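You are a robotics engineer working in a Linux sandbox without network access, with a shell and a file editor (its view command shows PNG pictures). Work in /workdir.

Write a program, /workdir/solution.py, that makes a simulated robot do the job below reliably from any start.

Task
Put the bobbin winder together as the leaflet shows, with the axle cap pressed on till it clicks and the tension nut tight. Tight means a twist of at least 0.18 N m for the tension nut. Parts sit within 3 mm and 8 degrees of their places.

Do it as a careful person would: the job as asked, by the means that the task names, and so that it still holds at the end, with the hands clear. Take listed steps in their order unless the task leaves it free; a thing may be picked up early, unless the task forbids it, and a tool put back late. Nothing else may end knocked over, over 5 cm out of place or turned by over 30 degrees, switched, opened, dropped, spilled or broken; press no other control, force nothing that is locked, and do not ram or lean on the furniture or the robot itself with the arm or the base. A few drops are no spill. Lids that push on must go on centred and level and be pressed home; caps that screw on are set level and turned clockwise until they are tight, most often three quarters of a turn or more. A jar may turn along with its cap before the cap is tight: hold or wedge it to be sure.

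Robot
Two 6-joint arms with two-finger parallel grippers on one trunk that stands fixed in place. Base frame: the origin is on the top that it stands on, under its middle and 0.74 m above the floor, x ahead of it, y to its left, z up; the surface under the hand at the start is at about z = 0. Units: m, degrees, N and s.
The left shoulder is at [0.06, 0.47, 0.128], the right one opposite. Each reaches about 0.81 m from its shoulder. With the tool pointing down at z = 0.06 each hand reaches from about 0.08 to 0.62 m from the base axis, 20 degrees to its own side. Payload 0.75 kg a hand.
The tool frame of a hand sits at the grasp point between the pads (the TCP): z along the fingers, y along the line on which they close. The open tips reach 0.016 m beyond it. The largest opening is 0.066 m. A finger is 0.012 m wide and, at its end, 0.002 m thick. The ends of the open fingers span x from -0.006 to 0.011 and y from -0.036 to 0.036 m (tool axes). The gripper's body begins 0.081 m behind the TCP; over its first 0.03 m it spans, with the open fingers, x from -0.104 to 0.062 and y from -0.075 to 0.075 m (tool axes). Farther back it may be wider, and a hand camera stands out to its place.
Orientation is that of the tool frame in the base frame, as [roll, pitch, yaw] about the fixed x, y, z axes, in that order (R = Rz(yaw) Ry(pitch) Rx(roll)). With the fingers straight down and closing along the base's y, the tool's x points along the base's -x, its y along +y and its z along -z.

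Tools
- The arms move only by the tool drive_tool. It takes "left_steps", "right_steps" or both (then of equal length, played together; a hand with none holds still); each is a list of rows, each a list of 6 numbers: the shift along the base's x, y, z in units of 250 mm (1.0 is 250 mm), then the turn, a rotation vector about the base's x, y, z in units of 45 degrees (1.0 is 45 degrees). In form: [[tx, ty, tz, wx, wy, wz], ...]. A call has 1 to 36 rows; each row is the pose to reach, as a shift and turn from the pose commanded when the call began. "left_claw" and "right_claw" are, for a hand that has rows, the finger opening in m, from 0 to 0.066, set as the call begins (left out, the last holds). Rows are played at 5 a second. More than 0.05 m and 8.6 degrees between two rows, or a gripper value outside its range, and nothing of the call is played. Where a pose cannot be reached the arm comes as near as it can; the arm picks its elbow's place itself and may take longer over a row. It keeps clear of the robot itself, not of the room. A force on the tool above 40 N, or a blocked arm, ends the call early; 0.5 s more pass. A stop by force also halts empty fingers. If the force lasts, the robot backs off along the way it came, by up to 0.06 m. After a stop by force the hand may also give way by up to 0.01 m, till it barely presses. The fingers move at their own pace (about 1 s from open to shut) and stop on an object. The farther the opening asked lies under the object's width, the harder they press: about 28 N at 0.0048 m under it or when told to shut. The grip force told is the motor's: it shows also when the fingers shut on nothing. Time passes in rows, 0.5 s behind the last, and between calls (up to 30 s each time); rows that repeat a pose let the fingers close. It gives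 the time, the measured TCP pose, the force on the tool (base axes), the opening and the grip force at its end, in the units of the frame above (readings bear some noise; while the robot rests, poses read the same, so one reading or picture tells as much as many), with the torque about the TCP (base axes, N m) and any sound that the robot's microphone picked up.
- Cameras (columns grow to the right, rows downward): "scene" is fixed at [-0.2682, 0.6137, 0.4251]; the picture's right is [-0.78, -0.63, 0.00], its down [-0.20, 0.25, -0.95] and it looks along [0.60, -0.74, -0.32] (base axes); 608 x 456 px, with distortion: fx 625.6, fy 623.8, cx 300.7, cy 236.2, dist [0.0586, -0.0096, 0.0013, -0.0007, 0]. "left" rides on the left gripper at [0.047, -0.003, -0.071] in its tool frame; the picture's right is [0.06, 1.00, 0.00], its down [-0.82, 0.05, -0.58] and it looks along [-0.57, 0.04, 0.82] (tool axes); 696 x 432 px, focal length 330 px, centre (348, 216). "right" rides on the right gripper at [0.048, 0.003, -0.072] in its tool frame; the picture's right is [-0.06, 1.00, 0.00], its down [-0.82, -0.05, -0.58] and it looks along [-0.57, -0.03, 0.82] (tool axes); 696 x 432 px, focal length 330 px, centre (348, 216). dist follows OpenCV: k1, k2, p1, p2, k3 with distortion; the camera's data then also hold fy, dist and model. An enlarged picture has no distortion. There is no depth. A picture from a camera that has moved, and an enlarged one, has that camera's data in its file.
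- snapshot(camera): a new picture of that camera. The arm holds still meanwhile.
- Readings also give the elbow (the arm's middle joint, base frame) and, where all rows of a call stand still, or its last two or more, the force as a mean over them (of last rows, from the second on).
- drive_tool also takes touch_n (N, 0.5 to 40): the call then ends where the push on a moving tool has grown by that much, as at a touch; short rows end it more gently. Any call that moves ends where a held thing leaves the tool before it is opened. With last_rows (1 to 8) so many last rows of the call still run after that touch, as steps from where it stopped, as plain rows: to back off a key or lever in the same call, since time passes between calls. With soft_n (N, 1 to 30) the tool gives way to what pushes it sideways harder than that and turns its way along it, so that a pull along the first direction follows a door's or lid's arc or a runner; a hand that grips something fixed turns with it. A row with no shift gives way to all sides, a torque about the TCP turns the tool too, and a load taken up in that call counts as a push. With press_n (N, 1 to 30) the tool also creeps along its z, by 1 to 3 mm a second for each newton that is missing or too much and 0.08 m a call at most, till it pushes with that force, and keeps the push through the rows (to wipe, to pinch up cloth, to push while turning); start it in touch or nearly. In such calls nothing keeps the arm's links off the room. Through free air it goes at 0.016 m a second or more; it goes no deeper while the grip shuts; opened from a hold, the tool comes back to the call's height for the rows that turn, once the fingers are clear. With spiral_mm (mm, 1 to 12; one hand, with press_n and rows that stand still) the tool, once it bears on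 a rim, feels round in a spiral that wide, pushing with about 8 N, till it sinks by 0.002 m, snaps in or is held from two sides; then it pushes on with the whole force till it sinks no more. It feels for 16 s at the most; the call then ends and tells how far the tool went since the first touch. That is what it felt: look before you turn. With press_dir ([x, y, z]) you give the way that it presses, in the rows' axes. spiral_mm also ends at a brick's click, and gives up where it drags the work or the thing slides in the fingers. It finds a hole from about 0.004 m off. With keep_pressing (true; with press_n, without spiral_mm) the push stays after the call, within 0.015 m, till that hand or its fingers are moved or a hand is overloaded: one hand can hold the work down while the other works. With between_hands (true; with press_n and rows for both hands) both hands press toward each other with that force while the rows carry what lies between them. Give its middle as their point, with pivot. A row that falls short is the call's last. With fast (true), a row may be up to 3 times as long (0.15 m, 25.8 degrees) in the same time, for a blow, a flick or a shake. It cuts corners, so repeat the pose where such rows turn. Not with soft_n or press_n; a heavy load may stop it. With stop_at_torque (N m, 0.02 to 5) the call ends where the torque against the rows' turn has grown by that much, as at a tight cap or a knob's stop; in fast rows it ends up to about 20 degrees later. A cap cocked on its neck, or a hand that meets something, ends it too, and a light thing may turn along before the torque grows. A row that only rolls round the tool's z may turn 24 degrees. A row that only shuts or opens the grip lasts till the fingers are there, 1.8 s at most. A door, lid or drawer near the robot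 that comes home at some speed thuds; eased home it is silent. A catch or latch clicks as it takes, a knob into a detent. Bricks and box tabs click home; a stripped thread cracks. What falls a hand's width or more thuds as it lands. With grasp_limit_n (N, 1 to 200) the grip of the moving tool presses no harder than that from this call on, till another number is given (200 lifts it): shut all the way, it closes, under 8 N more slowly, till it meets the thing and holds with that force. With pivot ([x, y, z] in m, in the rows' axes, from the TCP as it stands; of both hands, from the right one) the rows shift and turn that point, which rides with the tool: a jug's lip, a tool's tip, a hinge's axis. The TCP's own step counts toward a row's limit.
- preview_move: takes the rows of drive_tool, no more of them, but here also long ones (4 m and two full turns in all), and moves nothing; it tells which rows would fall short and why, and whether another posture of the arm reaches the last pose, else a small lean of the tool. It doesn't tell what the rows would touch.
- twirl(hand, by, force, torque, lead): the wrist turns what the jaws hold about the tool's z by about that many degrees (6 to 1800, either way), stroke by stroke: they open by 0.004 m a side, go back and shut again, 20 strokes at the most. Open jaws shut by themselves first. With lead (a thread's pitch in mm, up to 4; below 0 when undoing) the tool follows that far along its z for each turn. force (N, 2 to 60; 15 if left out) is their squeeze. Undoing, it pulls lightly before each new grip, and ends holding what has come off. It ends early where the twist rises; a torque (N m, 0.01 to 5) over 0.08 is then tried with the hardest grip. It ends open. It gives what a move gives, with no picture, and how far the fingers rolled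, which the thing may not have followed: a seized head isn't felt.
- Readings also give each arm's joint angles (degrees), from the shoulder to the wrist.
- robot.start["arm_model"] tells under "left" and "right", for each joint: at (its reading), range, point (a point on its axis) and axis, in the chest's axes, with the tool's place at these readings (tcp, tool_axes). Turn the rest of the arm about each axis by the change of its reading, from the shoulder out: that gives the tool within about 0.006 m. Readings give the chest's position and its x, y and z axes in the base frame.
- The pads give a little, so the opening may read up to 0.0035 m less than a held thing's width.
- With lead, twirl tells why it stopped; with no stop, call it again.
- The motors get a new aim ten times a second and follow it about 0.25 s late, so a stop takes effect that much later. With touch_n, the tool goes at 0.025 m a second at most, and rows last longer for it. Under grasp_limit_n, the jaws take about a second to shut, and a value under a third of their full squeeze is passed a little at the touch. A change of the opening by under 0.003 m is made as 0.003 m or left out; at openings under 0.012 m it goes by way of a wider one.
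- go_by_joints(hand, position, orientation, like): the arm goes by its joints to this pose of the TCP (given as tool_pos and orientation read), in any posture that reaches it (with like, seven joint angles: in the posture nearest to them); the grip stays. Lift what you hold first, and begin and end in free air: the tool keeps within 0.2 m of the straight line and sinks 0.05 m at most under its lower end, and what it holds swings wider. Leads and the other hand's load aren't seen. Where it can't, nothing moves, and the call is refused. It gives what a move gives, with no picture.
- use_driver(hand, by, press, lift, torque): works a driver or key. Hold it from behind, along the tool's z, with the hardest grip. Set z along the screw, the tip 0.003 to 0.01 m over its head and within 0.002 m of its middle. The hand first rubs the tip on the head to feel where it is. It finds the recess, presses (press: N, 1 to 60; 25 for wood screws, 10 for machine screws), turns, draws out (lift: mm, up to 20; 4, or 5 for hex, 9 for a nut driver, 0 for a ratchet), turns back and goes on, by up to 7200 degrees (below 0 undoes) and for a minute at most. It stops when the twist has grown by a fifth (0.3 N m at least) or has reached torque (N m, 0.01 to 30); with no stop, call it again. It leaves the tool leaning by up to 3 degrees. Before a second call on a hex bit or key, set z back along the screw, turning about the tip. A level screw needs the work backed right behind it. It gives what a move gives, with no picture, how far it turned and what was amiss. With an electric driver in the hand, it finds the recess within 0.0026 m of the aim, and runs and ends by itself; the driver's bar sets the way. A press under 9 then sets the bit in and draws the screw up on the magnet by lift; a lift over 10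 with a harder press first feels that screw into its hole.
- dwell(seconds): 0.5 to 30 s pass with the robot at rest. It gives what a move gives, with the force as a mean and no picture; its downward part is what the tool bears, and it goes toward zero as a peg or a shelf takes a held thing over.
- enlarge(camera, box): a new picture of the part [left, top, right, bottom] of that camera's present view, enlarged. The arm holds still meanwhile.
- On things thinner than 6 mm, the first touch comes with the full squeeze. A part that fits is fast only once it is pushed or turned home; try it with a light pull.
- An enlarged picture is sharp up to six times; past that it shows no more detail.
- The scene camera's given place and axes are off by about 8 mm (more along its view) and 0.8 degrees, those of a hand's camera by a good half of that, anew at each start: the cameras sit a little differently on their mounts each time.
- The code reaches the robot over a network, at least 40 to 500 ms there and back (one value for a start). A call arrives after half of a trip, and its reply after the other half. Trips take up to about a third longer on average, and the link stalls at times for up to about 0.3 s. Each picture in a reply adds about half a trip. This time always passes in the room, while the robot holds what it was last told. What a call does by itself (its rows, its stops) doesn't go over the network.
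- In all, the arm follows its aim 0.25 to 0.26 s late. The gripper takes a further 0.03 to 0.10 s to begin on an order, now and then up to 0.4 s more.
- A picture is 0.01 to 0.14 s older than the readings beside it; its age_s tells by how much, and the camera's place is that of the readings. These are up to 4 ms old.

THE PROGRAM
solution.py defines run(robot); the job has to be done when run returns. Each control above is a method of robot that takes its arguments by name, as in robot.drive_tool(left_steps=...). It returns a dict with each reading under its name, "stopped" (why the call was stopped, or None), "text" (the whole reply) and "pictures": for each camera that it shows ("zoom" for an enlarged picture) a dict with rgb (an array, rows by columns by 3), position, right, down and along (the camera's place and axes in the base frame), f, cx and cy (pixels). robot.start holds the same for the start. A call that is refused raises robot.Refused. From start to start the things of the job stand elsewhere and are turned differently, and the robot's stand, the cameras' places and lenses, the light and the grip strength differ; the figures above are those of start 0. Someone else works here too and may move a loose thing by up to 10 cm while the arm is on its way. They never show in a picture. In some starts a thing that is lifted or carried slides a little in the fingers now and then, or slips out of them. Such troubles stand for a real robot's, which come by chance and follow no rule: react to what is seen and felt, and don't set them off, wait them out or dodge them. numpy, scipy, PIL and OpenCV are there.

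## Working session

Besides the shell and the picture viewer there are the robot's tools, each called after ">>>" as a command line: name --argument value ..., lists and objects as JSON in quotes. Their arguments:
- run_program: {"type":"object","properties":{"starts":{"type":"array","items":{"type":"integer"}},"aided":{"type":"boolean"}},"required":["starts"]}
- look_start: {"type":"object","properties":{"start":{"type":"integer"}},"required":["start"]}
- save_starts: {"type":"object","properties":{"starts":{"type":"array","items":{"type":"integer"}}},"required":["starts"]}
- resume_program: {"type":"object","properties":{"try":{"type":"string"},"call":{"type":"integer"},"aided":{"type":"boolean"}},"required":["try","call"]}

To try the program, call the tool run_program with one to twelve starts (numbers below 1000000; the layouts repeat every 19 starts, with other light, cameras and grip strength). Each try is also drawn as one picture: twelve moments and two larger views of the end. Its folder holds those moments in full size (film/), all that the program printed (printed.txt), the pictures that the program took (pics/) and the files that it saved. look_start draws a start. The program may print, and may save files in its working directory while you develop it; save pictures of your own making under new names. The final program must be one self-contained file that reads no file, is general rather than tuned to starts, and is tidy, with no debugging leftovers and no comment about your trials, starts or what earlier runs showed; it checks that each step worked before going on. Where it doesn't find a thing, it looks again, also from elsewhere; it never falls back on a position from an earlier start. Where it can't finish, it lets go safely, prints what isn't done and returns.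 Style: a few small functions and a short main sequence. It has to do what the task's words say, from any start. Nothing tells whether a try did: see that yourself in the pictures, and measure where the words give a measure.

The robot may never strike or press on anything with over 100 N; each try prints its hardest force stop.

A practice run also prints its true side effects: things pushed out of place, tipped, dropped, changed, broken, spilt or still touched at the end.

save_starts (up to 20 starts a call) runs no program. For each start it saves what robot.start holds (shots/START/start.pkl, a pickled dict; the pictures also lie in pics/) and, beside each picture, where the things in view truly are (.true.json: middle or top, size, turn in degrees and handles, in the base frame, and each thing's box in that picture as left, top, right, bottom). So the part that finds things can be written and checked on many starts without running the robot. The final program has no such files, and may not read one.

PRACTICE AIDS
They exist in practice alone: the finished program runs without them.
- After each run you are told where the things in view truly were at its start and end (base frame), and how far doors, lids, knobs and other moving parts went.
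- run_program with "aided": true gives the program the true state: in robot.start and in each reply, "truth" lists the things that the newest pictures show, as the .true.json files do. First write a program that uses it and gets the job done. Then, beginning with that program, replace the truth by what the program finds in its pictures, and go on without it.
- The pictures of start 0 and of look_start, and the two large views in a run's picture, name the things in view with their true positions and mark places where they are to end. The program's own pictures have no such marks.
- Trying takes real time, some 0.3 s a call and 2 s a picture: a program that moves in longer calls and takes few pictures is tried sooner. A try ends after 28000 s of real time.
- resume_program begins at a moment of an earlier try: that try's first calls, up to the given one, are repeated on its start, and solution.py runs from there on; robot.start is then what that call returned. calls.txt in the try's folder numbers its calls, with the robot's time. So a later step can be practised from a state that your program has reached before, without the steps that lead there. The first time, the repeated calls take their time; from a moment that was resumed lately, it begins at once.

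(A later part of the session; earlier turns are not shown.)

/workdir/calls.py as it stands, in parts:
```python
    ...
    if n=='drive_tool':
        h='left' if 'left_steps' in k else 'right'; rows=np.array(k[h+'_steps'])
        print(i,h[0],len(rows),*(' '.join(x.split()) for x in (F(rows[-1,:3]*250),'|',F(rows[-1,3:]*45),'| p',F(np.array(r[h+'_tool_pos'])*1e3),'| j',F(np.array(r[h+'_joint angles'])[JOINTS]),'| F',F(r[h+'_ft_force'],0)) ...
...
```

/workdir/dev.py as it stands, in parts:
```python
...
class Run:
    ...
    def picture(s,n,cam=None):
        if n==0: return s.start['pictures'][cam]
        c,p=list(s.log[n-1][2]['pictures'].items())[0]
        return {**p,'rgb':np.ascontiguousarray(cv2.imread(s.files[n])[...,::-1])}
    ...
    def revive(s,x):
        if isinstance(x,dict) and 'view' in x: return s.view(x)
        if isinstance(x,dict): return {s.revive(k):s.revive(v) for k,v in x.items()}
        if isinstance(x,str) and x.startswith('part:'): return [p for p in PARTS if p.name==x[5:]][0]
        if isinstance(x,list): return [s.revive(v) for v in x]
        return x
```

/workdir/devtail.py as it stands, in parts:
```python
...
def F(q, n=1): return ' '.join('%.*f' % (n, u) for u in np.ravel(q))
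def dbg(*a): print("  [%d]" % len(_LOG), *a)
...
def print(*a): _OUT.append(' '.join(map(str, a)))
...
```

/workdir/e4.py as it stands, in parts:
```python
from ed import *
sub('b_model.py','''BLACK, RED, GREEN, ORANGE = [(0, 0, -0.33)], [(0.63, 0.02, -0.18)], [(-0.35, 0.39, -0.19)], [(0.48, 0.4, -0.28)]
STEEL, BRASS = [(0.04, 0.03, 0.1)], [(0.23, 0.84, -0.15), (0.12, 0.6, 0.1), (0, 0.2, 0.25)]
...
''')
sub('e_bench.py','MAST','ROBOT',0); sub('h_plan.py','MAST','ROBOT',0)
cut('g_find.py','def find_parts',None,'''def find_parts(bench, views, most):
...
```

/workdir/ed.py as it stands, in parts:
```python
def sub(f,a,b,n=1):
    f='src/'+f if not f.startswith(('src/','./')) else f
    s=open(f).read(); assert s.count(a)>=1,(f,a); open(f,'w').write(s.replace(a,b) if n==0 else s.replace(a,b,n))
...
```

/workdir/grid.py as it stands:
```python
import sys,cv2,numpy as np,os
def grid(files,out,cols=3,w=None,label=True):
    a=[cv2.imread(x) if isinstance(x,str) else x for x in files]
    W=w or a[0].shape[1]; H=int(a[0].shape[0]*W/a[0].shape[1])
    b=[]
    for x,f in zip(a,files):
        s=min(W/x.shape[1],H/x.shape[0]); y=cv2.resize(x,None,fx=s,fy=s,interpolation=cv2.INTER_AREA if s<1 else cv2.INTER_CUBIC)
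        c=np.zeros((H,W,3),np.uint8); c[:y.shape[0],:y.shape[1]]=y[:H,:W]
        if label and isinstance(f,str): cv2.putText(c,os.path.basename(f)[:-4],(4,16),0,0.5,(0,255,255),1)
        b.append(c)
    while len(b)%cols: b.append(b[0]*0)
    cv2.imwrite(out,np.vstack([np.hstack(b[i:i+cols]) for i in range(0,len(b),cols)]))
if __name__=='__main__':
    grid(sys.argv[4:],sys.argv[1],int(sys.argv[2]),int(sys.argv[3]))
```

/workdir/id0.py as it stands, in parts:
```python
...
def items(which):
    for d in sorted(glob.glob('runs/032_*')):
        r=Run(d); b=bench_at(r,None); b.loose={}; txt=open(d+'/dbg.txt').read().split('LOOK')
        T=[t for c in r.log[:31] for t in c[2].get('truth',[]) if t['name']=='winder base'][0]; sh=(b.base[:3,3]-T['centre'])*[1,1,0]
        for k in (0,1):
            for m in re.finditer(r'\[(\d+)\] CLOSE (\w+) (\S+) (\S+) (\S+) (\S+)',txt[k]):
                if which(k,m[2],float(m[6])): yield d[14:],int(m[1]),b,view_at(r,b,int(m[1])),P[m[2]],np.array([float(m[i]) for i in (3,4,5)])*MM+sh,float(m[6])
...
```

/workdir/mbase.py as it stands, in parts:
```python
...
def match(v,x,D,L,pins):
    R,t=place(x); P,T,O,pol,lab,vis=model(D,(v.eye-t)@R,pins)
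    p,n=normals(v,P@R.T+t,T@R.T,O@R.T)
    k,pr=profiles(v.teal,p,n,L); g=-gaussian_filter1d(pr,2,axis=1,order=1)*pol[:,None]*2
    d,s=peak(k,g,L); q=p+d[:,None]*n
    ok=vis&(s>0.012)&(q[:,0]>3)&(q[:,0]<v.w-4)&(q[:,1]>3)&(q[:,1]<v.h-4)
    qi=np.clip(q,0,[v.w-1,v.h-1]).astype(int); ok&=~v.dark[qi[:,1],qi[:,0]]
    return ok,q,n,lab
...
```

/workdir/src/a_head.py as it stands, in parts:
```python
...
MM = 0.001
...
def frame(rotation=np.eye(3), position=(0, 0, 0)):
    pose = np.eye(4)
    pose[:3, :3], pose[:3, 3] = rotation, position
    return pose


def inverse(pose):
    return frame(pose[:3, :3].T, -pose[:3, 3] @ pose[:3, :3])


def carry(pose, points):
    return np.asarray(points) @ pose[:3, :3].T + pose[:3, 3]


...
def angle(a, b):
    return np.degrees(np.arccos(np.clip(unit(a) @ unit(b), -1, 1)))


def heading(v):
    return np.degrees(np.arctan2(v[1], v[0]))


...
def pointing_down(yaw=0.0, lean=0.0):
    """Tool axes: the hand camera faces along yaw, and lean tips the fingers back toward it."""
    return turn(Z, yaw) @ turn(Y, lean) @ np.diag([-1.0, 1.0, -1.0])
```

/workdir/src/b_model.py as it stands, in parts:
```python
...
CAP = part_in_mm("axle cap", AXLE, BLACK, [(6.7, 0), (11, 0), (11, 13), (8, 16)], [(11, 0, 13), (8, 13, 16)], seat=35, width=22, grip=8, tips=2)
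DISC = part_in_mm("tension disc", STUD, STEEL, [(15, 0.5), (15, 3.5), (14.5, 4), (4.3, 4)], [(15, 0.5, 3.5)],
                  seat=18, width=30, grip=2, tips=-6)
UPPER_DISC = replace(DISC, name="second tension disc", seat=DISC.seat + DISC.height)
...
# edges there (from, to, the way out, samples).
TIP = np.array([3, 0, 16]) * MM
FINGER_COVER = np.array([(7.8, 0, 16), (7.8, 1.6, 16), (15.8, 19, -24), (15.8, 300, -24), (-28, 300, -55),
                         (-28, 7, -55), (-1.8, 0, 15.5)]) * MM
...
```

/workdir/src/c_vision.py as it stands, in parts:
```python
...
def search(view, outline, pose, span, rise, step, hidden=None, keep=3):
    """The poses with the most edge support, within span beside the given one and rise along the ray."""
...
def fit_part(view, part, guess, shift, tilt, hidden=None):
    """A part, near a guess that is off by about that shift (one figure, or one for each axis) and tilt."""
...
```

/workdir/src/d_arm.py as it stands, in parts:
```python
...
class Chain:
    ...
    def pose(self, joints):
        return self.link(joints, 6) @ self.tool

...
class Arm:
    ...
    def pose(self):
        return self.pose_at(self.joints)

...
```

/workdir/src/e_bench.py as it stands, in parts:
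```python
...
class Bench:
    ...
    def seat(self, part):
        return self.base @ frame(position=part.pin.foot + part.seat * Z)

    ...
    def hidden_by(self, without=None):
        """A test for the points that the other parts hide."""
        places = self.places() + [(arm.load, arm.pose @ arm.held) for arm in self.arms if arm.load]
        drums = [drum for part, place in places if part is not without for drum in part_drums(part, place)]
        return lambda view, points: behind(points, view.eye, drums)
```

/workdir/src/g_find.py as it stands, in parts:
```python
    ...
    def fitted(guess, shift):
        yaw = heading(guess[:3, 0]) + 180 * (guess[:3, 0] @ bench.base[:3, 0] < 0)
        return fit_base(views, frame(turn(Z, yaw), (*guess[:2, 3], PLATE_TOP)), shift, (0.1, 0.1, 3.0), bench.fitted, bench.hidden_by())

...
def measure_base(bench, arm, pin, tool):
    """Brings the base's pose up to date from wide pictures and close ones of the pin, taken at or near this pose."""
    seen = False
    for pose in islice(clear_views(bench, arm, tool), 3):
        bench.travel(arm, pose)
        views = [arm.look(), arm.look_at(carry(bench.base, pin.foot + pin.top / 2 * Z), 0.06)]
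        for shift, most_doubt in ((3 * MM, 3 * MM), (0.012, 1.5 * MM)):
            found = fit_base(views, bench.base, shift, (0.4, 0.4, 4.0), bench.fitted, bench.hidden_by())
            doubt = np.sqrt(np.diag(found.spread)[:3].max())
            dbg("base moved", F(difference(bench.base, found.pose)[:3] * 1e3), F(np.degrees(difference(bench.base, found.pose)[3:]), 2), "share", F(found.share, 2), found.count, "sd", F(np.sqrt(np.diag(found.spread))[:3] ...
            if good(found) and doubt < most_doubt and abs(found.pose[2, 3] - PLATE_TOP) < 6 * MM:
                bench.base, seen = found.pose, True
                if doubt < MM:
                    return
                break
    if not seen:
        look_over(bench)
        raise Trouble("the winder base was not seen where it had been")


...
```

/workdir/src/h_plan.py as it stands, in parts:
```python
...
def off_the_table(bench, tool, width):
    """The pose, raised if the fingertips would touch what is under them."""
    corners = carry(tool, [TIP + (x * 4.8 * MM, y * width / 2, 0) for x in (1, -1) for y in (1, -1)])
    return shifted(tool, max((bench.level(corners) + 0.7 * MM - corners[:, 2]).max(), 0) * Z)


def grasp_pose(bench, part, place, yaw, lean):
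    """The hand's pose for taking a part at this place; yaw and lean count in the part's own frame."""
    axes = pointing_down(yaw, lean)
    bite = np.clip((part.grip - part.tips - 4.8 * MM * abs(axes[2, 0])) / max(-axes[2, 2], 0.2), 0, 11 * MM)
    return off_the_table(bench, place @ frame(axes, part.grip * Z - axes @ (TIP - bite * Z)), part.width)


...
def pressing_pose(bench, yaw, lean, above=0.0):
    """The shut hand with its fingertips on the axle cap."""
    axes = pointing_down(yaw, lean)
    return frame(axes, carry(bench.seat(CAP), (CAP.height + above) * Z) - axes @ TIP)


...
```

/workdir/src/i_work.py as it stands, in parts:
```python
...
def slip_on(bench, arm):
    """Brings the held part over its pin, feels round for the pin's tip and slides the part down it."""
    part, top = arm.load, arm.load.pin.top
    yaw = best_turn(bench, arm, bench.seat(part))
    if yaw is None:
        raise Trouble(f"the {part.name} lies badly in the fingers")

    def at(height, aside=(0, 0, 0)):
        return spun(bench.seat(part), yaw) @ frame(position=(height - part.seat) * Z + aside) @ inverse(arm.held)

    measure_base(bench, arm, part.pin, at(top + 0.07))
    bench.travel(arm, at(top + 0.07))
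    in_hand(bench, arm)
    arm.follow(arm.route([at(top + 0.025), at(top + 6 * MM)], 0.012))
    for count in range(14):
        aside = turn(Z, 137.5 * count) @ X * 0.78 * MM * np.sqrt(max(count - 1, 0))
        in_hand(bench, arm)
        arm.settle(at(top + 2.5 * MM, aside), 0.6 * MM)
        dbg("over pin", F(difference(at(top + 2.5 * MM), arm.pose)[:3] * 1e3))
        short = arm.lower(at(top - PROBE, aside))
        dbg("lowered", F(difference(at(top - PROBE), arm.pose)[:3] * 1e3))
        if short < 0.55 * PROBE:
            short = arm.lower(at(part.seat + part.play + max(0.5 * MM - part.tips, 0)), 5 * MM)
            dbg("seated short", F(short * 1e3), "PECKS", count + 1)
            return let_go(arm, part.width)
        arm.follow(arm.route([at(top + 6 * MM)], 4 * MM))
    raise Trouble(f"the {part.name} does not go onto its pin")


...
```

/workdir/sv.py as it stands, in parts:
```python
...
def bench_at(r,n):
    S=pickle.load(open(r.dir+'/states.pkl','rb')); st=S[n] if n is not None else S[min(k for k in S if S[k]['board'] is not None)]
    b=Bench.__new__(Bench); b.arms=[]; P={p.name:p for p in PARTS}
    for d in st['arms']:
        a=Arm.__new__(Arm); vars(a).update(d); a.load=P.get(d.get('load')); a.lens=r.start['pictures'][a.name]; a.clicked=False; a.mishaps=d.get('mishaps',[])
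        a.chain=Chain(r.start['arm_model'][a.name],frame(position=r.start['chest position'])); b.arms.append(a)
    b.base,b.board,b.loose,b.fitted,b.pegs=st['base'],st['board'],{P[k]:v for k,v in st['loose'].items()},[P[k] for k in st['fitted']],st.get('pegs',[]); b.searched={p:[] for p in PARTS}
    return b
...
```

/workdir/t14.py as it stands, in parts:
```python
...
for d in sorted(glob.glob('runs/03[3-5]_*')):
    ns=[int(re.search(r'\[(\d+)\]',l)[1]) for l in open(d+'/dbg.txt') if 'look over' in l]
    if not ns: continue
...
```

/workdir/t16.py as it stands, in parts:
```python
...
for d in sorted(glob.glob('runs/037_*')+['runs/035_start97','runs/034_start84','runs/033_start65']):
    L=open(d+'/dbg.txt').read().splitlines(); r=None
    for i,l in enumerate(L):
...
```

```bash
cd /workdir && cat > press.py <<'EOF'
from sv import *
import sys,re
for d in sorted(sum((glob.glob(f'runs/{p}_*') for p in sys.argv[1:]),[])):
    L=[l for l in open(d+'/dbg.txt') if '] press ' in l]
    if not L: continue
    r=Run(d); out=[]; last=99
    for l in L:
        n=int(re.search(r'\[(\d+)\]',l)[1]); depth=int(l.split()[2]); snap='snap' in l
        b=bench_at(r,n); h='left' if 'left_steps' in r.log[n-1][1] else 'right'; a=b.arms[h=='right']
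        tool=a.pose; seat=b.seat(CAP); loc=inverse(frame(position=seat[:3,3]))@tool
        tips=carry(loc,[TIP+4.8*MM*X,TIP-4.8*MM*X]); lean=np.degrees(np.arcsin(tool[2,0])); roll=np.degrees(np.arcsin(tool[2,1]))
        low=tips[tips[:,2].argmin()]; mid=tips.mean(0)
        if depth<last: out.append(f'\n   {h[0]} yaw {heading(tool[:3,0]):.0f} lean {lean:.1f} roll {roll:.1f} ')
        last=depth
        if depth in(5,6) or snap or depth==22: out.append(f'| d{depth} lean {lean:.1f} mid {F(mid[:2]*1e3)} low {F(low[:2]*1e3)} {"SNAP" if snap else ""}'.replace('   ',' ').replace('  ',' '))
    print(d[5:],''.join(out))
EOF
python3 press.py 034 035 038 2>&1 | paste -sd' ' | sed 's/ 03/\n03/g; s/  */ /g' | cut -c1-700
```

```text
034_start72 l yaw 105 lean -0.3 roll 0.0 | d5 lean -0.3 mid 0.5 0.7 low -0.7 5.4 SNAP
034_start73 r yaw -120 lean -0.5 roll -0.0 | d5 lean -0.5 mid 0.8 0.5 low -1.6 -3.6 | d10 lean -0.8 mid 1.3 0.6 low -1.2 -3.5 SNAP
034_start74 r yaw -120 lean -0.2 roll -0.1 | d5 lean -0.2 mid 0.4 0.8 low -2.0 -3.4 SNAP
034_start75 r yaw -120 lean -0.4 roll 0.2 | d5 lean -0.4 mid -0.2 0.6 low -2.6 -3.5 SNAP
034_start77 r yaw -120 lean -0.2 roll 0.2 | d5 lean -0.2 mid 0.3 -0.7 low -2.1 -4.8 SNAP
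034_start79 r yaw -120 lean -0.3 roll 0.4 | d5 lean -0.3 mid -0.5 -0.0 low -2.9 -4.2 SNAP
034_start80 r yaw -120 lean -0.4 roll 0.1 | d5 lean -0.4 mid -0.4 1.6 low -2.8 -2.6 | d10 lean -0.7 mid -0.3 1.2 low -2.7 -3.0 SNAP
034_start81 r yaw -120 lean -0.3 roll -0.0 | d5 lean -0.3 mid 1.2 -0.5 low -1.2 -4.7 SNAP
034_start82 r yaw -120 lean -0.2 roll 0.1 | d5 lean -0.2 mid 0.4 0.3 low -1.9 -3.9 SNAP
034_start84 r yaw 165 lean 12.1 roll 0.6 | d5 lean 12.1 mid 1.4 0.8 low 5.9 -0.5 | d22 lean 11.9 mid 1.1 1.7 low 5.7 0.5 
035_start83 r yaw -120 lean -0.2 roll 0.1 | d5 lean -0.2 mid 0.3 1.3 low -2.1 -2.9 SNAP
035_start85 l yaw 120 lean -0.1 roll -0.0 | d5 lean -0.1 mid -0.9 0.6 low -3.3 4.7 SNAP
035_start86 r yaw -105 lean -0.6 roll -0.2 | d5 lean -0.6 mid 1.2 0.9 low -0.0 -3.8 SNAP
035_start87 r yaw -105 lean -0.5 roll -0.1 | d5 lean -0.5 mid -0.1 -0.3 low -1.3 -4.9 SNAP
035_start88 l yaw 120 lean -0.2 roll -0.2 | d5 lean -0.2 mid -0.8 -0.3 low -3.2 3.8 | d10 lean -0.5 mid -1.0 -0.1 low -3.4 4.0 SNAP
035_start89 r yaw -165 lean 11.7 roll 0.4 | d5 lean 11.7 mid 2.2 -0.7 low 6.7 0.5 | d22 lean 10.9 mid 1.5 0.5 low 6.1 1.7 r yaw -45 lean -12.5 roll -0.7 | d5 lean -12.5 mid 2.8 2.7 low 6.1 -0.6 | d18 lean -12.8 mid 1.3 3.2 low 4.7 -0.1 SNAP
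035_start90 l yaw 135 lean -0.3 roll 0.1 | d5 lean -0.3 mid 1.3 0.7 low -2.1 4.1 SNAP
035_start94 r yaw -120 lean -0.3 roll 0.1 | d5 lean -0.3 mid -0.9 -0.2 low -3.3 -4.3 SNAP
035_start96 r yaw -120 lean -0.3 roll 0.1 | d5 lean -0.3 mid -1.4 0.1 low -3.8 -4.0 SNAP
038_start102 r yaw -120 lean -0.4 roll -0.1 | d6 lean -0.4 mid 0.4 -0.1 low -2.0 -4.3 SNAP
038_start103 l yaw -165 lean 12.2 roll -0.5 | d6 lean 12.2 mid 1.7 -0.8 low 6.2 0.5 | d22 lean 12.2 mid 2.4 -3.7 low 6.9 -2.5 r yaw 165 lean 12.0 roll 0.8 | d6 lean 12.0 mid 2.4 1.9 low 6.9 0.6 | d22 lean 12.1 mid 3.6 6.1 low 8.2 4.9 r yaw -165 lean 11.8 roll 0.8 | d6 lean 11.8 mid 1.5 0.3 low 6.0 1.5 | d22 lean 11.3 mid 1.2 1.5 low 5.8 2.7 l yaw 165 lean 11.7 roll -0.5 | d6 lean 11.7 mid 2.2 0.4 low 6.8 -0.8 | d16 lean 11.6 mid 1.2 -0.6 low 5.8 -1.8 SNAP
038_start104 l yaw 120 lean -0.2 roll -0.3 | d6 lean -0.2 mid -1.1 -0.2 low -3.4 4.0 SNAP
038_start105 r yaw -105 lean -0.9 roll -0.5 | d6 lean -0.9 mid 0.7 1.3 low -0.6 -3.3 SNAP
038_start106 r yaw -105 lean -0.2 roll -0.2 | d6 lean -0.2 mid 0.7 -0.3 low -0.5 -4.9 | d10 lean -0.4 mid 0.2 -0.6 low -1.1 -5.2 SNAP
038_start107 l yaw 120 lean -0.1 roll -0.1 | d6 lean -0.1 mid -1.0 1.3 low -3.4 5.5 SNAP
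038_start108 r yaw -165 lean 11.7 roll 0.4 | d6 lean 11.7 mid 2.7 0.8 low 7.3 2.0 | d22 lean 11.3 mid 2.1 2.3 low 6.6 3.6 r yaw -45 lean -12.6 roll -0.4 | d6 lean -12.6 mid 1.2 1.3 low 4.5 -2.0 | d10 lean -12.9 mid 0.1 1.4 low 3.4 -2.0 SNAP
038_start109 l yaw 135 lean -0.1 roll 0.0 | d6 lean -0.1 mid -0.1 0.8 low -3.5 4.2 SNAP
038_start110 l yaw 105 lean -0.2 roll -0.1 | d6 lean -0.2 mid 0.2 -0.0 low -1.0 4.6 SNAP
038_start111 r yaw -120 lean -0.5 roll -0.3 | d6 lean -0.5 mid 1.3 0.1 low -1.1 -4.0 SNAP
038_start112 r yaw -120 lean -0.3 roll -0.1 | d6 lean -0.3 mid 1.4 0.5 low -1.0 -3.7 SNAP
```

```bash
cd /workdir && cp -r src src_bak5 && cat ed.py && python3 - <<'EOF'
from ed import *
sub('h_plan.py','''    """The shut hand with its fingertips on the axle cap."""
    axes = pointing_down(yaw, lean)
    return frame(axes, carry(bench.seat(CAP), (CAP.height + above) * Z) - axes @ TIP)''','''    """The shut hand with its fingertips, or their lower edge if it leans, on the middle of the axle cap."""
    axes = pointing_down(yaw, lean)
    touch = TIP - TIP_HALF_WIDTH * np.sign(axes[2, 0].round(3)) * X
    return frame(axes, carry(bench.seat(CAP), (CAP.height + above) * Z) - axes @ touch)''')
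sub('b_model.py','TIP = np.array([3, 0, 16]) * MM\n','TIP, TIP_HALF_WIDTH = np.array([3, 0, 16]) * MM, 4.8 * MM\n')
sub('h_plan.py','TIP + (x * 4.8 * MM, y','TIP + (x * TIP_HALF_WIDTH, y')
sub('h_plan.py','part.tips - 4.8 * MM * abs','part.tips - TIP_HALF_WIDTH * abs')
import re
s=open('src/e_bench.py').read(); s=re.sub(r'        dbg\("path".*\n','',s); open('src/e_bench.py','w').write(s)
EOF
grep -E "spots|identify|FOUND" runs/038*103*/dbg.txt | cut -c1-190 | head -40; cat showfits.py
```

```text
def sub(f,a,b,n=1):
    f='src/'+f if not f.startswith(('src/','./')) else f
    s=open(f).read(); assert s.count(a)>=1,(f,a); open(f,'w').write(s.replace(a,b) if n==0 else s.replace(a,b,n))
def cut(f,start,end,new):
    f='src/'+f if not f.startswith(('src/','./')) else f
    s=open(f).read(); i=s.index(start); j=s.index(end,i) if end else len(s); open(f,'w').write(s[:i]+new+s[j:])
  [31] spots crank wheel 354 -162 (0.18)
  [34] identify 354 -162 new eel/0/0.83 sure eel/0/454
  [34] FOUND crank wheel 341.2 -158.7 21.1 tilt 0.0
  [34] spots thread spool 184 156 (0.23) 180 416 (0.13) 240 -302 (0.10) 296 -320 (0.08)
  [38] identify 184 156 new ool/1/0.78 sure ool/1/213
  [38] FOUND thread spool 183.3 153.1 33.6 tilt 0.0
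  [38] spots tyred spindle 86 -202 (0.47) 92 -268 (0.45) 194 170 (0.29) 268 -360 (0.27)
  [42] identify 86 -202 new cap/1/0.73 sure cap/1/87
  [42] FOUND axle cap 84.5 -202.3 13.0 tilt 0.0
  [45] identify 92 -268 new dle/1/0.84 sure dle/1/203
  [45] FOUND tyred spindle 89.5 -267.4 26.8 tilt 0.0
  [45] spots spool felt 298 280 (0.27)
  [49] identify 298 280 new elt/0/0.87 sure elt/0/216
  [49] FOUND spool felt 301.3 280.3 17.6 tilt 0.0
  [49] spots tension disc 228 206 (0.28) 80 44 (0.19) 84 -36 (0.18) 82 -8 (0.17)
  [52] identify 228 206 new isc/0/0.88 sure isc/0/169
  [52] FOUND tension disc 228.6 207.6 17.1 tilt 0.0
  [52] spots second tension disc 80 44 (0.19) 84 -36 (0.18) 82 -8 (0.17) 224 276 (0.17)
  [55] identify 80 44 new sure
  [58] identify 80 44 new isc/118/0.93 sure isc/118/279
  [58] FOUND second tension disc 87.5 40.3 34.7 tilt 117.9
  [58] spots tension nut 168 -142 (0.39) 394 274 (0.30) 48 26 (0.18) 96 -364 (0.17)
  [62] identify 168 -142 new bin/1/0.89 sure bin/1/136
  [62] FOUND bobbin 172.0 -142.5 18.5 tilt 0.0
  [66] identify 394 274 new nut/42/0.71 nut/125/0.43 sure
  [69] identify 394 274 new nut/42/0.75 sure nut/42/185 nut/42/185
  [69] FOUND tension nut 398.3 273.1 12.8 tilt 42.3
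  [326] identify 300 -119 new nut/1/0.82 sure nut/1/92
  [326] FOUND tension nut 306.8 -113.2 13.5 tilt 0.0
import sys
from dev import *
# showfits.py run cols width call[:k]...
r=Run(sys.argv[1]); ims=[]
for w in sys.argv[4:]:
    n0,*k0=map(int,w.split(':')); T=[t for t in r.trace if t[1]==n0 and t[0] in('fit_part','fit_base')]
    for name,n,a,k,res,t in [T[i] for i in k0] if k0 else T:
        a=r.revive(a)
        for v in ([a[0]] if name=='fit_part' else a[0]):
            o=partial(part_outline,a[1]) if name=='fit_part' else partial(base_outline,fitted=a[4] if len(a)>4 else ())
            im=show(v,o,res[0]); cv2.putText(im,'%d/%d %.2f %d'%(n,v.call,res[1],res[-2]),(5,22),0,.7,(0,255,255),2); ims.append(im)
grid(ims[:18],'v/a.png',int(sys.argv[2]),int(sys.argv[3]))
```

```bash
cd /workdir && python3 - <<'EOF'
from dev import *
r=Run('038_start103')
T=[t for t in r.trace if t[1]==58 and t[0]=='fit_part']
for i,t in enumerate(T): print(i,t[2][0]['view'],F(angle(t[4][0][:3,2],Z),0),F(t[4][1:4],2))
EOF
```

```text
0 58      2   0.18   0.07  37.00
1 58      9   0.13   0.06  26.00
2 58      1   0.11   0.09  22.00
3 58     92   0.17   0.08  36.00
4 58    113   0.27   0.10  54.00
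5 58     67   0.25   0.08  52.00
6 58     60   0.58   0.23 121.00
7 58    118   0.93   0.88 194.00
8 55    118   0.64   0.49 115.00
```

```bash
cd /workdir && python3 showfits.py 038_start103 2 696 58:7 58:8
```

```text
(no output)
```

View /workdir/v/a.png

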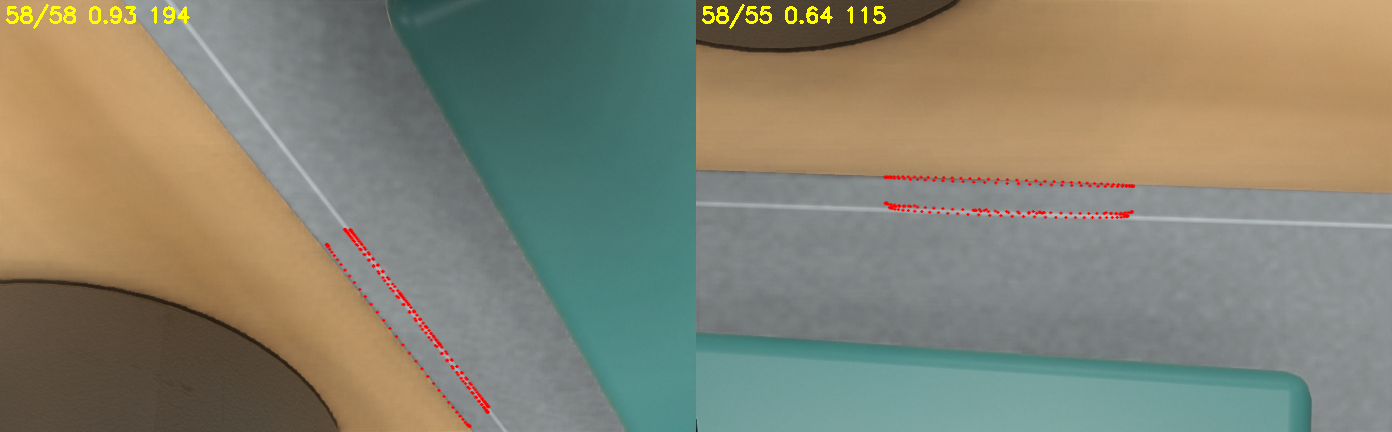

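```bash
cd /workdir && cat > t17.py <<'EOF'
from sv import *
import sys,re
def test(r,n):
    b=bench_at(r,n-1) ; b2=bench_at(r,n) if n<len(r.log) else b
    t=[t for t in r.trace if t[1]==n and t[0]=='fit_part'][0]; v=r.revive(t[2])[0]
    b.fitted=[p for p in b.fitted if p is not UPPER_DISC and p is not DISC]+[DISC]; b.loose.pop(UPPER_DISC,None); b.loose.pop(DISC,None)
    seat=b.seat(UPPER_DISC); out=[]
    f=fit_part(v,UPPER_DISC,seat,2.5*MM,4.0,b.hidden_by(without=UPPER_DISC))
    b.fitted.remove(DISC)
    g=fit_part(v,DISC,b.seat(DISC),2.5*MM,4.0,b.hidden_by(without=UPPER_DISC))
    for f in (f,g):
        top=carry(inverse(seat),carry(f.pose,4*MM*Z)); eye=carry(inverse(seat),v.eye); ray=top-eye
        s=-(eye[:2]@ray[:2])/(ray[:2]@ray[:2]); 
        out.append(f'{F(carry(inverse(seat),f.pose[:3,3])*1e3)} ray {F((eye+s*ray)[2]*1e3-4)} sh {f.share:.2f} {f.count}')
    return ' | '.join(out)+f' slant {angle(-ray,Z):.0f}'
for d in sorted(sum((glob.glob(f'runs/{p}*') for p in sys.argv[1:]),[])):
    L=open(d+'/dbg.txt').read().splitlines(); r=Run(d); prev=''
    for l in L:
        m=re.match(r'  \[(\d+)\] measure (second )?tension disc',l)
        if m and ('seated short' in prev or 'base moved' in prev and 'hand' not in L[L.index(l)+1]):
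            print(d[9:],'two' if m[2] else 'one',re.sub(' +',' ',test(r,int(m[1]))))
        if 'path' not in l: prev=l
EOF
python3 t17.py 038 035 | sort -k2,2 | cut -c6-
```

```text
101 one  0.0 -0.2 -2.7 ray -3.0 sh 0.86 167 | 0.0 -0.2 -2.8 ray -3.0 sh 0.88 178 slant 18
102 one  -0.5 0.2 -3.7 ray -4.1 sh 0.85 162 | -0.5 0.3 -3.7 ray -4.1 sh 0.85 171 slant 19
103 one  -0.9 -0.1 -3.2 ray -5.3 sh 0.81 160 | -0.9 -0.1 -3.2 ray -5.3 sh 0.81 164 slant 19
104 one  -0.8 0.3 -3.4 ray -4.1 sh 0.93 175 | -0.8 0.2 -3.5 ray -4.1 sh 0.91 183 slant 18
105 one  -0.0 0.7 -3.6 ray 9.9 sh 0.92 155 | -0.0 0.8 -3.6 ray 9.7 sh 0.90 152 slant 3
106 one  -0.4 0.8 -3.6 ray -2.4 sh 0.84 153 | -0.4 0.8 -3.7 ray -2.4 sh 0.84 170 slant 17
107 one  -0.1 -0.7 -3.7 ray -3.0 sh 0.89 162 | -0.1 -0.7 -3.8 ray -3.0 sh 0.89 181 slant 20
108 one  0.4 -0.0 -3.1 ray -2.0 sh 0.87 153 | 0.5 -0.0 -3.1 ray -2.0 sh 0.86 175 slant 20
109 one  0.4 -0.9 -3.6 ray -2.4 sh 0.83 146 | 0.4 -1.0 -3.7 ray -2.4 sh 0.85 173 slant 34
110 one  0.2 0.2 -3.1 ray -2.0 sh 0.87 147 | 0.2 0.2 -3.1 ray -2.0 sh 0.81 163 slant 19
111 one  0.1 0.8 -3.6 ray -3.7 sh 0.80 150 | 0.1 0.8 -3.7 ray -3.8 sh 0.90 181 slant 18
112 one  -0.3 -0.4 -3.1 ray -4.8 sh 0.90 180 | -0.3 -0.4 -3.1 ray -4.8 sh 0.91 183 slant 15
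116 one  0.2 -0.5 -4.4 ray -2.0 sh 0.97 100 | 0.3 -0.5 -4.7 ray -2.3 sh 0.92 183 slant 9
83 one  -0.2 -0.1 -3.4 ray -3.8 sh 0.83 164 | -0.2 -0.1 -3.5 ray -3.8 sh 0.81 164 slant 22
85 one  -0.7 -0.3 -3.8 ray -2.9 sh 0.96 176 | -0.7 -0.3 -3.8 ray -3.0 sh 0.95 192 slant 19
86 one  -0.0 0.6 -3.6 ray 5.8 sh 0.89 149 | -0.1 0.6 -3.6 ray 5.8 sh 0.82 153 slant 3
87 one  0.5 0.5 -4.0 ray -2.3 sh 0.88 151 | 0.5 0.5 -4.1 ray -2.3 sh 0.83 168 slant 17
88 one  -0.4 0.6 -2.7 ray -1.7 sh 0.77 137 | -0.6 0.7 -3.6 ray -2.1 sh 0.90 182 slant 18
89 one  -0.8 0.4 -3.2 ray -4.4 sh 0.86 166 | -0.8 0.4 -3.3 ray -4.4 sh 0.86 173 slant 18
90 one  -0.1 -0.1 -4.0 ray -3.7 sh 0.78 117 | -0.1 -0.2 -4.1 ray -3.7 sh 0.79 131 slant 31
94 one  0.3 -0.0 -3.7 ray -2.8 sh 0.89 156 | 0.3 -0.0 -3.8 ray -2.8 sh 0.89 179 slant 18
95 one  0.2 0.2 -3.7 ray -4.2 sh 0.93 184 | 0.2 0.2 -3.7 ray -4.2 sh 0.93 188 slant 21
96 one  0.1 0.4 -3.7 ray -2.7 sh 0.88 155 | 0.1 0.5 -3.8 ray -2.7 sh 0.87 175 slant 20
96 one  1.2 1.8 0.6 ray 2.7 sh 0.16 32 | 3.5 -0.2 -2.3 ray 2.8 sh 0.12 25 slant 36
96 one  6.5 -3.3 -1.8 ray -7.4 sh 0.14 28 | 6.7 -3.4 -6.6 ray -12.5 sh 0.21 43 slant 32
97 one  -0.1 -0.2 -3.9 ray -4.2 sh 0.93 145 | -0.1 -0.2 -4.1 ray -4.2 sh 0.94 186 slant 10
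101 two  -0.2 1.0 1.1 ray 3.2 sh 0.81 164 | -0.2 1.0 1.1 ray 3.2 sh 0.82 166 slant 18
102 two  -0.2 0.7 0.1 ray 1.2 sh 0.83 167 | -0.2 0.7 0.0 ray 1.2 sh 0.83 167 slant 17
103 two  0.4 -0.4 -2.0 ray -2.9 sh 0.85 175 | 0.3 -0.4 -2.1 ray -2.9 sh 0.86 177 slant 33
104 two  0.2 0.2 0.2 ray 0.7 sh 0.80 162 | 0.2 0.2 0.1 ray 0.7 sh 0.82 166 slant 19
105 two  0.2 0.4 0.3 ray 11.1 sh 0.89 150 | 0.4 0.4 -3.7 ray 11.7 sh 0.57 95 slant 2
106 two  0.2 0.2 -0.1 ray 0.7 sh 0.85 172 | 0.2 0.2 -0.2 ray 0.7 sh 0.87 175 slant 16
107 two  0.3 0.3 0.2 ray -0.6 sh 0.84 169 | 0.3 0.3 0.1 ray -0.6 sh 0.84 170 slant 20
108 two  -0.1 0.9 0.2 ray 1.4 sh 0.83 168 | -0.1 0.9 0.1 ray 1.4 sh 0.84 169 slant 19
109 two  -0.1 0.2 -3.7 ray -3.8 sh 0.81 158 | -0.1 0.2 -3.8 ray -3.8 sh 0.82 168 slant 32
109 two  0.0 -0.4 0.1 ray 10.0 sh 0.86 145 | 0.1 -0.5 -4.3 ray 9.5 sh 0.61 102 slant 1
109 two  1.3 0.2 -4.1 ray -2.5 sh 0.81 144 | 1.3 0.2 -4.2 ray -2.5 sh 0.83 171 slant 35
110 two  0.4 -0.1 1.9 ray 1.3 sh 0.82 169 | 0.3 -0.0 1.7 ray 1.3 sh 0.83 171 slant 32
110 two  1.3 -0.2 4.8 ray 1.1 sh 0.66 133 | -0.7 -0.5 0.6 ray 2.6 sh 0.83 168 slant 20
111 two  -0.0 0.7 0.3 ray -0.3 sh 0.79 159 | 0.0 0.7 0.2 ray -0.3 sh 0.80 161 slant 18
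112 two  -0.6 0.2 0.3 ray -1.8 sh 0.82 164 | 0.2 0.5 -1.9 ray -1.4 sh 0.69 138 slant 14
116 two  -0.1 -0.6 -0.6 ray -0.3 sh 0.81 163 | -0.1 -0.6 -0.7 ray -0.3 sh 0.82 163 slant 8
83 two  0.6 1.2 0.4 ray 1.5 sh 0.78 158 | 0.8 1.4 -0.3 ray 1.2 sh 0.70 142 slant 22
85 two  0.3 -0.6 0.2 ray 1.5 sh 0.87 176 | 0.3 -0.6 0.1 ray 1.5 sh 0.88 178 slant 17
86 two  -0.2 -0.4 0.4 ray -2.9 sh 0.82 149 | -0.3 -0.2 -3.7 ray -1.6 sh 0.61 115 slant 3
87 two  -0.7 -0.5 0.2 ray -2.4 sh 0.80 162 | -0.7 -0.4 0.1 ray -2.4 sh 0.82 165 slant 17
88 two  0.4 -0.2 3.2 ray 2.5 sh 0.66 134 | -0.6 -0.5 0.5 ray 2.3 sh 0.87 175 slant 18
88 two  0.6 -0.2 2.1 ray 1.2 sh 0.81 166 | 0.5 -0.1 1.9 ray 1.2 sh 0.81 167 slant 34
89 two  -0.5 0.5 0.5 ray 0.1 sh 0.89 179 | -0.5 0.5 0.5 ray 0.1 sh 0.89 179 slant 18
90 two  0.2 -0.3 -0.1 ray -2.0 sh 0.89 150 | 0.2 -0.3 -0.2 ray -2.2 sh 0.89 149 slant 3
94 two  0.1 0.1 0.2 ray 0.7 sh 0.76 154 | 0.1 0.2 0.2 ray 0.7 sh 0.77 156 slant 19
95 two  -0.0 0.9 -0.0 ray 2.9 sh 0.86 172 | 0.2 0.7 -0.9 ray 2.4 sh 0.72 145 slant 11
96 two  0.1 -0.0 0.0 ray 0.5 sh 0.83 168 | 0.2 -0.0 -0.0 ray 0.4 sh 0.82 166 slant 19
97 two  0.1 -0.9 -2.8 ray -4.0 sh 0.84 170 | 0.1 -0.8 -2.9 ray -4.0 sh 0.84 173 slant 33
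97 two  0.1 -1.1 -3.0 ray -4.5 sh 0.82 165 | 0.1 -1.0 -3.1 ray -4.6 sh 0.81 167 slant 33
97 two  0.1 -1.1 -3.1 ray -4.6 sh 0.85 171 | 0.0 -1.0 -3.2 ray -4.6 sh 0.84 174 slant 33
97 two  0.2 -1.1 -2.8 ray -4.4 sh 0.83 169 | 0.2 -1.0 -2.9 ray -4.4 sh 0.83 172 slant 33
97 two  0.2 -1.1 -2.9 ray -4.5 sh 0.84 171 | 0.1 -1.1 -3.0 ray -4.5 sh 0.84 173 slant 33
97 two  0.5 -1.1 -2.9 ray -4.8 sh 0.82 169 | 0.5 -1.0 -3.0 ray -4.8 sh 0.82 169 slant 33
97 two  0.5 -1.2 -3.1 ray -1.8 sh 0.79 143 | 0.5 -1.3 -3.2 ray -1.8 sh 0.81 167 slant 32
97 two  0.6 -1.2 -3.3 ray -2.2 sh 0.81 146 | 0.5 -1.2 -3.4 ray -2.2 sh 0.82 169 slant 33
97 two  0.6 -1.4 -3.2 ray -1.8 sh 0.79 143 | 0.5 -1.4 -3.3 ray -1.8 sh 0.82 168 slant 33
97 two  0.7 -1.1 -3.2 ray -2.2 sh 0.85 155 | 0.6 -1.1 -3.3 ray -2.2 sh 0.85 176 slant 33
97 two  0.8 -1.3 -3.4 ray -2.2 sh 0.79 144 | 0.8 -1.3 -3.4 ray -2.2 sh 0.81 166 slant 32
97 two  0.8 -1.4 -3.1 ray -1.9 sh 0.82 150 | 0.8 -1.4 -3.2 ray -1.9 sh 0.83 171 slant 33
```

```bash
cd /workdir && grep -E "measure second" runs/038*103*/dbg.txt runs/038*110*/dbg.txt runs/035*88*/dbg.txt runs/038*109*/dbg.txt| cut -c6-110 | awk '{a[$1]=a[$1] " " $2} END{for(k in a) print k,a[k]}'; cat t13.py grid.py
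```

```text
035_start88/dbg.txt:  [200] [202] [206] [211] [213] [226] [232]
038_start110/dbg.txt:  [204] [206] [210] [215] [217] [230] [236]
038_start109/dbg.txt:  [240] [242] [272] [279] [322] [324] [329] [334] [336] [345]
038_start103/dbg.txt:  [305]
from sv import *
import sys
r=Run(sys.argv[1]); ims=[]
for n in map(int,sys.argv[2:]):
    im=np.ascontiguousarray(r.picture(n)['rgb'][...,::-1]); cv2.putText(im,str(n),(5,22),0,.7,(0,255,255),2); ims.append(im)
grid(ims,'v/a.png',3,520)
import sys,cv2,numpy as np,os
def grid(files,out,cols=3,w=None,label=True):
    a=[cv2.imread(x) if isinstance(x,str) else x for x in files]
    W=w or a[0].shape[1]; H=int(a[0].shape[0]*W/a[0].shape[1])
    b=[]
    for x,f in zip(a,files):
        s=min(W/x.shape[1],H/x.shape[0]); y=cv2.resize(x,None,fx=s,fy=s,interpolation=cv2.INTER_AREA if s<1 else cv2.INTER_CUBIC)
        c=np.zeros((H,W,3),np.uint8); c[:y.shape[0],:y.shape[1]]=y[:H,:W]
        if label and isinstance(f,str): cv2.putText(c,os.path.basename(f)[:-4],(4,16),0,0.5,(0,255,255),1)
        b.append(c)
    while len(b)%cols: b.append(b[0]*0)
    cv2.imwrite(out,np.vstack([np.hstack(b[i:i+cols]) for i in range(0,len(b),cols)]))
if __name__=='__main__':
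    grid(sys.argv[4:],sys.argv[1],int(sys.argv[2]),int(sys.argv[3]))
```

```bash
cd /workdir && python3 - <<'EOF'
from sv import *
ims=[]
for name,n in (('038_start103',305),('038_start109',272),('038_start110',236),('035_start88',232),('038_start110',230),('035_start88',226)):
    r=Run(name); im=np.ascontiguousarray(r.picture(n)['rgb'][...,::-1]); cv2.putText(im,name+' '+str(n),(5,22),0,.7,(0,255,255),2); ims.append(im)
grid(ims,'v/a.png',2,696)
EOF
```

```text
(no output)
```

View /workdir/v/a.png

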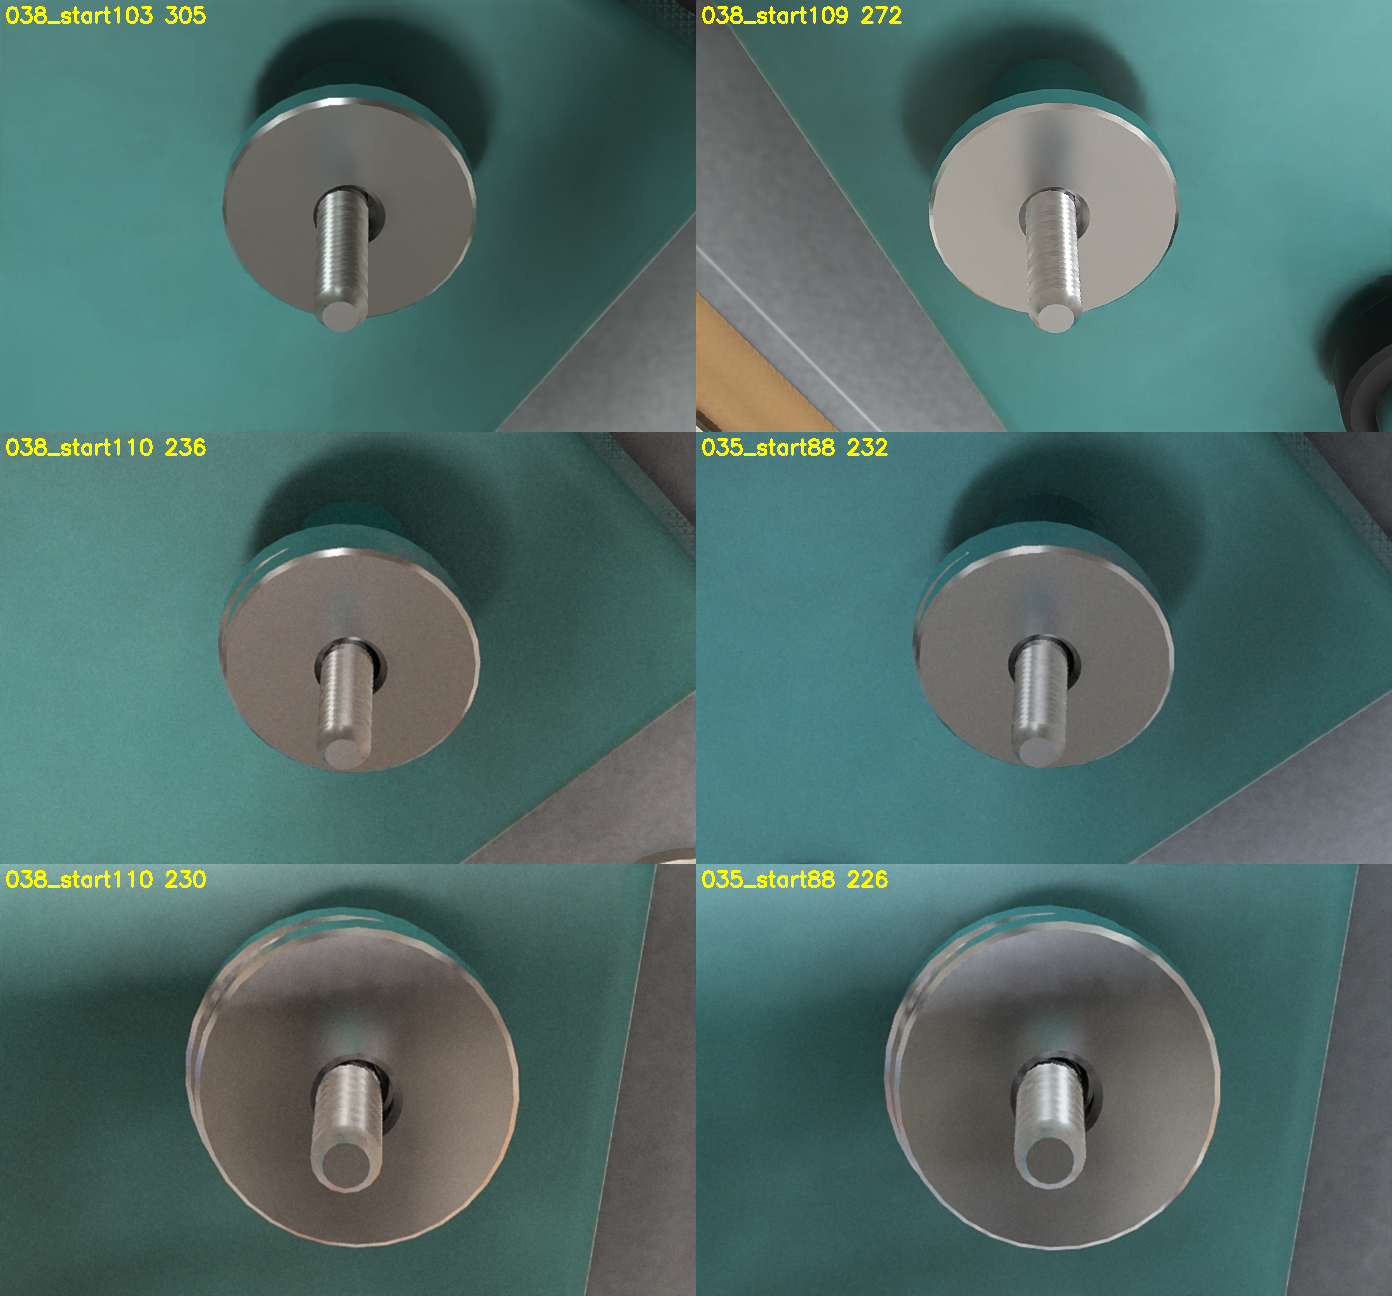

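```bash
cd /workdir && python3 - <<'EOF'
import glob,re,collections,numpy as np
H=collections.defaultdict(list)
for d in sorted(glob.glob('runs/03[458]_*')):
    prev=''
    for l in open(d+'/dbg.txt'):
        m=re.match(r'  \[(\d+)\] measure (.*) moved (\S+) (\S+) (\S+) tilt (\S+) share (\S+)',l)
        if m and re.search('seated short|snap|twist',prev): H[m[2]+(' after' if 'seated' not in prev else '')].append((float(m[5]),float(m[6]),float(m[7])))
        if 'path' not in l: prev=l
for k,v in H.items():
    v=np.array(v); print(k,len(v),'h',np.sort(v[:,0])[[0,1,2,len(v)//2,-3,-2,-1]],'tilt',np.sort(v[:,1])[-3:],'share',np.sort(v[:,2])[:3])
EOF
cat t16.py
```

```text
tyred spindle 35 h [0.2 0.4 0.4 1.  1.5 1.6 1.7] tilt [0.5 0.5 0.5] share [0.8  0.8  0.82]
crank wheel 35 h [-0.6 -0.4 -0.4  0.6  1.6  1.9  2.2] tilt [0.6 0.8 0.9] share [0.75 0.77 0.77]
axle cap 35 h [0.4 0.4 0.6 0.9 2.1 2.4 2.5] tilt [0.8 1.  1. ] share [0.83 0.84 0.85]
axle cap after 29 h [-1.1 -0.8 -0.8 -0.4  0.8  0.8  1.1] tilt [0.8 0.9 1. ] share [0.77 0.81 0.85]
tension disc 35 h [-0.7 -0.2 -0.1  0.4  0.9  1.2  1.4] tilt [0.7 1.1 1.5] share [0.77 0.79 0.81]
second tension disc 33 h [-0.6 -0.1 -0.1  0.2  1.2  3.2  4.8] tilt [1.4 2.7 4.7] share [0.66 0.66 0.76]
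tension nut 34 h [-1.1 -0.7 -0.6  0.   0.9  1.1  1.1] tilt [1.4 1.9 2.6] share [0.78 0.78 0.82]
tension nut after 34 h [-0.5 -0.5 -0.4  0.4  1.4  1.5  1.7] tilt [1.3 1.4 1.8] share [0.79 0.79 0.8 ]
bobbin 34 h [-0.4 -0.2 -0.2  0.3  1.   1.3  1.4] tilt [1.2 1.5 1.8] share [0.76 0.76 0.76]
spool felt 34 h [-1.  -0.9 -0.8  0.4  1.6  1.6  1.9] tilt [4.3 4.5 5.8] share [0.63 0.63 0.63]
thread spool 34 h [-1.5 -1.3 -1.3 -0.3  1.3  1.6  2.2] tilt [1.1 1.2 1.6] share [0.71 0.71 0.71]
from sv import *
import re,sys
def least(view,part,pose,hidden):
    pts,nm,kd=placed_outline(view,partial(part_outline,part),pose,hidden)
    if len(pts)<5: return 0
    e,found=nearest_edges(view,pts,nm,kd,.4*MM); sc=view.depth(pts)/view.f
    ok=found&(abs(((e-view.pixels(pts))*nm).sum(1))*sc<2.5*np.hypot(.3*sc,.05*MM))
    return np.linalg.eigvals(np.linalg.solve(nm.T@nm+1e-6*np.eye(2),nm[ok].T@nm[ok])).real.min()
P={p.name:p for p in PARTS}
for d in sorted(glob.glob('runs/037_*')+['runs/035_start97','runs/034_start84','runs/033_start65']):
    L=open(d+'/dbg.txt').read().splitlines(); r=None
    for i,l in enumerate(L):
        w=l.split()
        if len(w)>2 and w[1]=='FOUND' and float(w[-1])>8:
            r=r or Run(d); n=int(w[0][1:-1]); part=P[' '.join(w[2:-5])]; b=bench_at(r,n); pose=b.loose.pop(part,None)
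            if pose is None: pose=next((s['loose'][part.name] for k,s in sorted(pickle.load(open(d+'/states.pkl','rb')).items()) if k==n and part.name in s['loose']),None)
            if pose is None: continue
            ns=[]; j=i-1
            while L[j].split()[1]=='identify' and L[j].split()[2:4]==L[i-1].split()[2:4]: ns.append(int(L[j].split()[0][1:-1])); j-=1
            nxt=next((x for x in L[i:] if 'TROUBLE' in x or 'in hand' in x),'')
            o=f"{d[5:]:12} {n:5} {part.name[-6:]} {w[-5]:>6} {w[-4]:>6} {w[-1]:>5} {'OK' if 'in hand' in nxt else '--'}"; h=b.hidden_by()
            for k in ns:
                v=view_at(r,b,k); f=fit_part(v,part,pose,2*MM,3.,h); o+=' | %.2f %.2f %3d'%(f.share,least(v,part,f.pose,h),f.count)
            print(o,flush=True)
```

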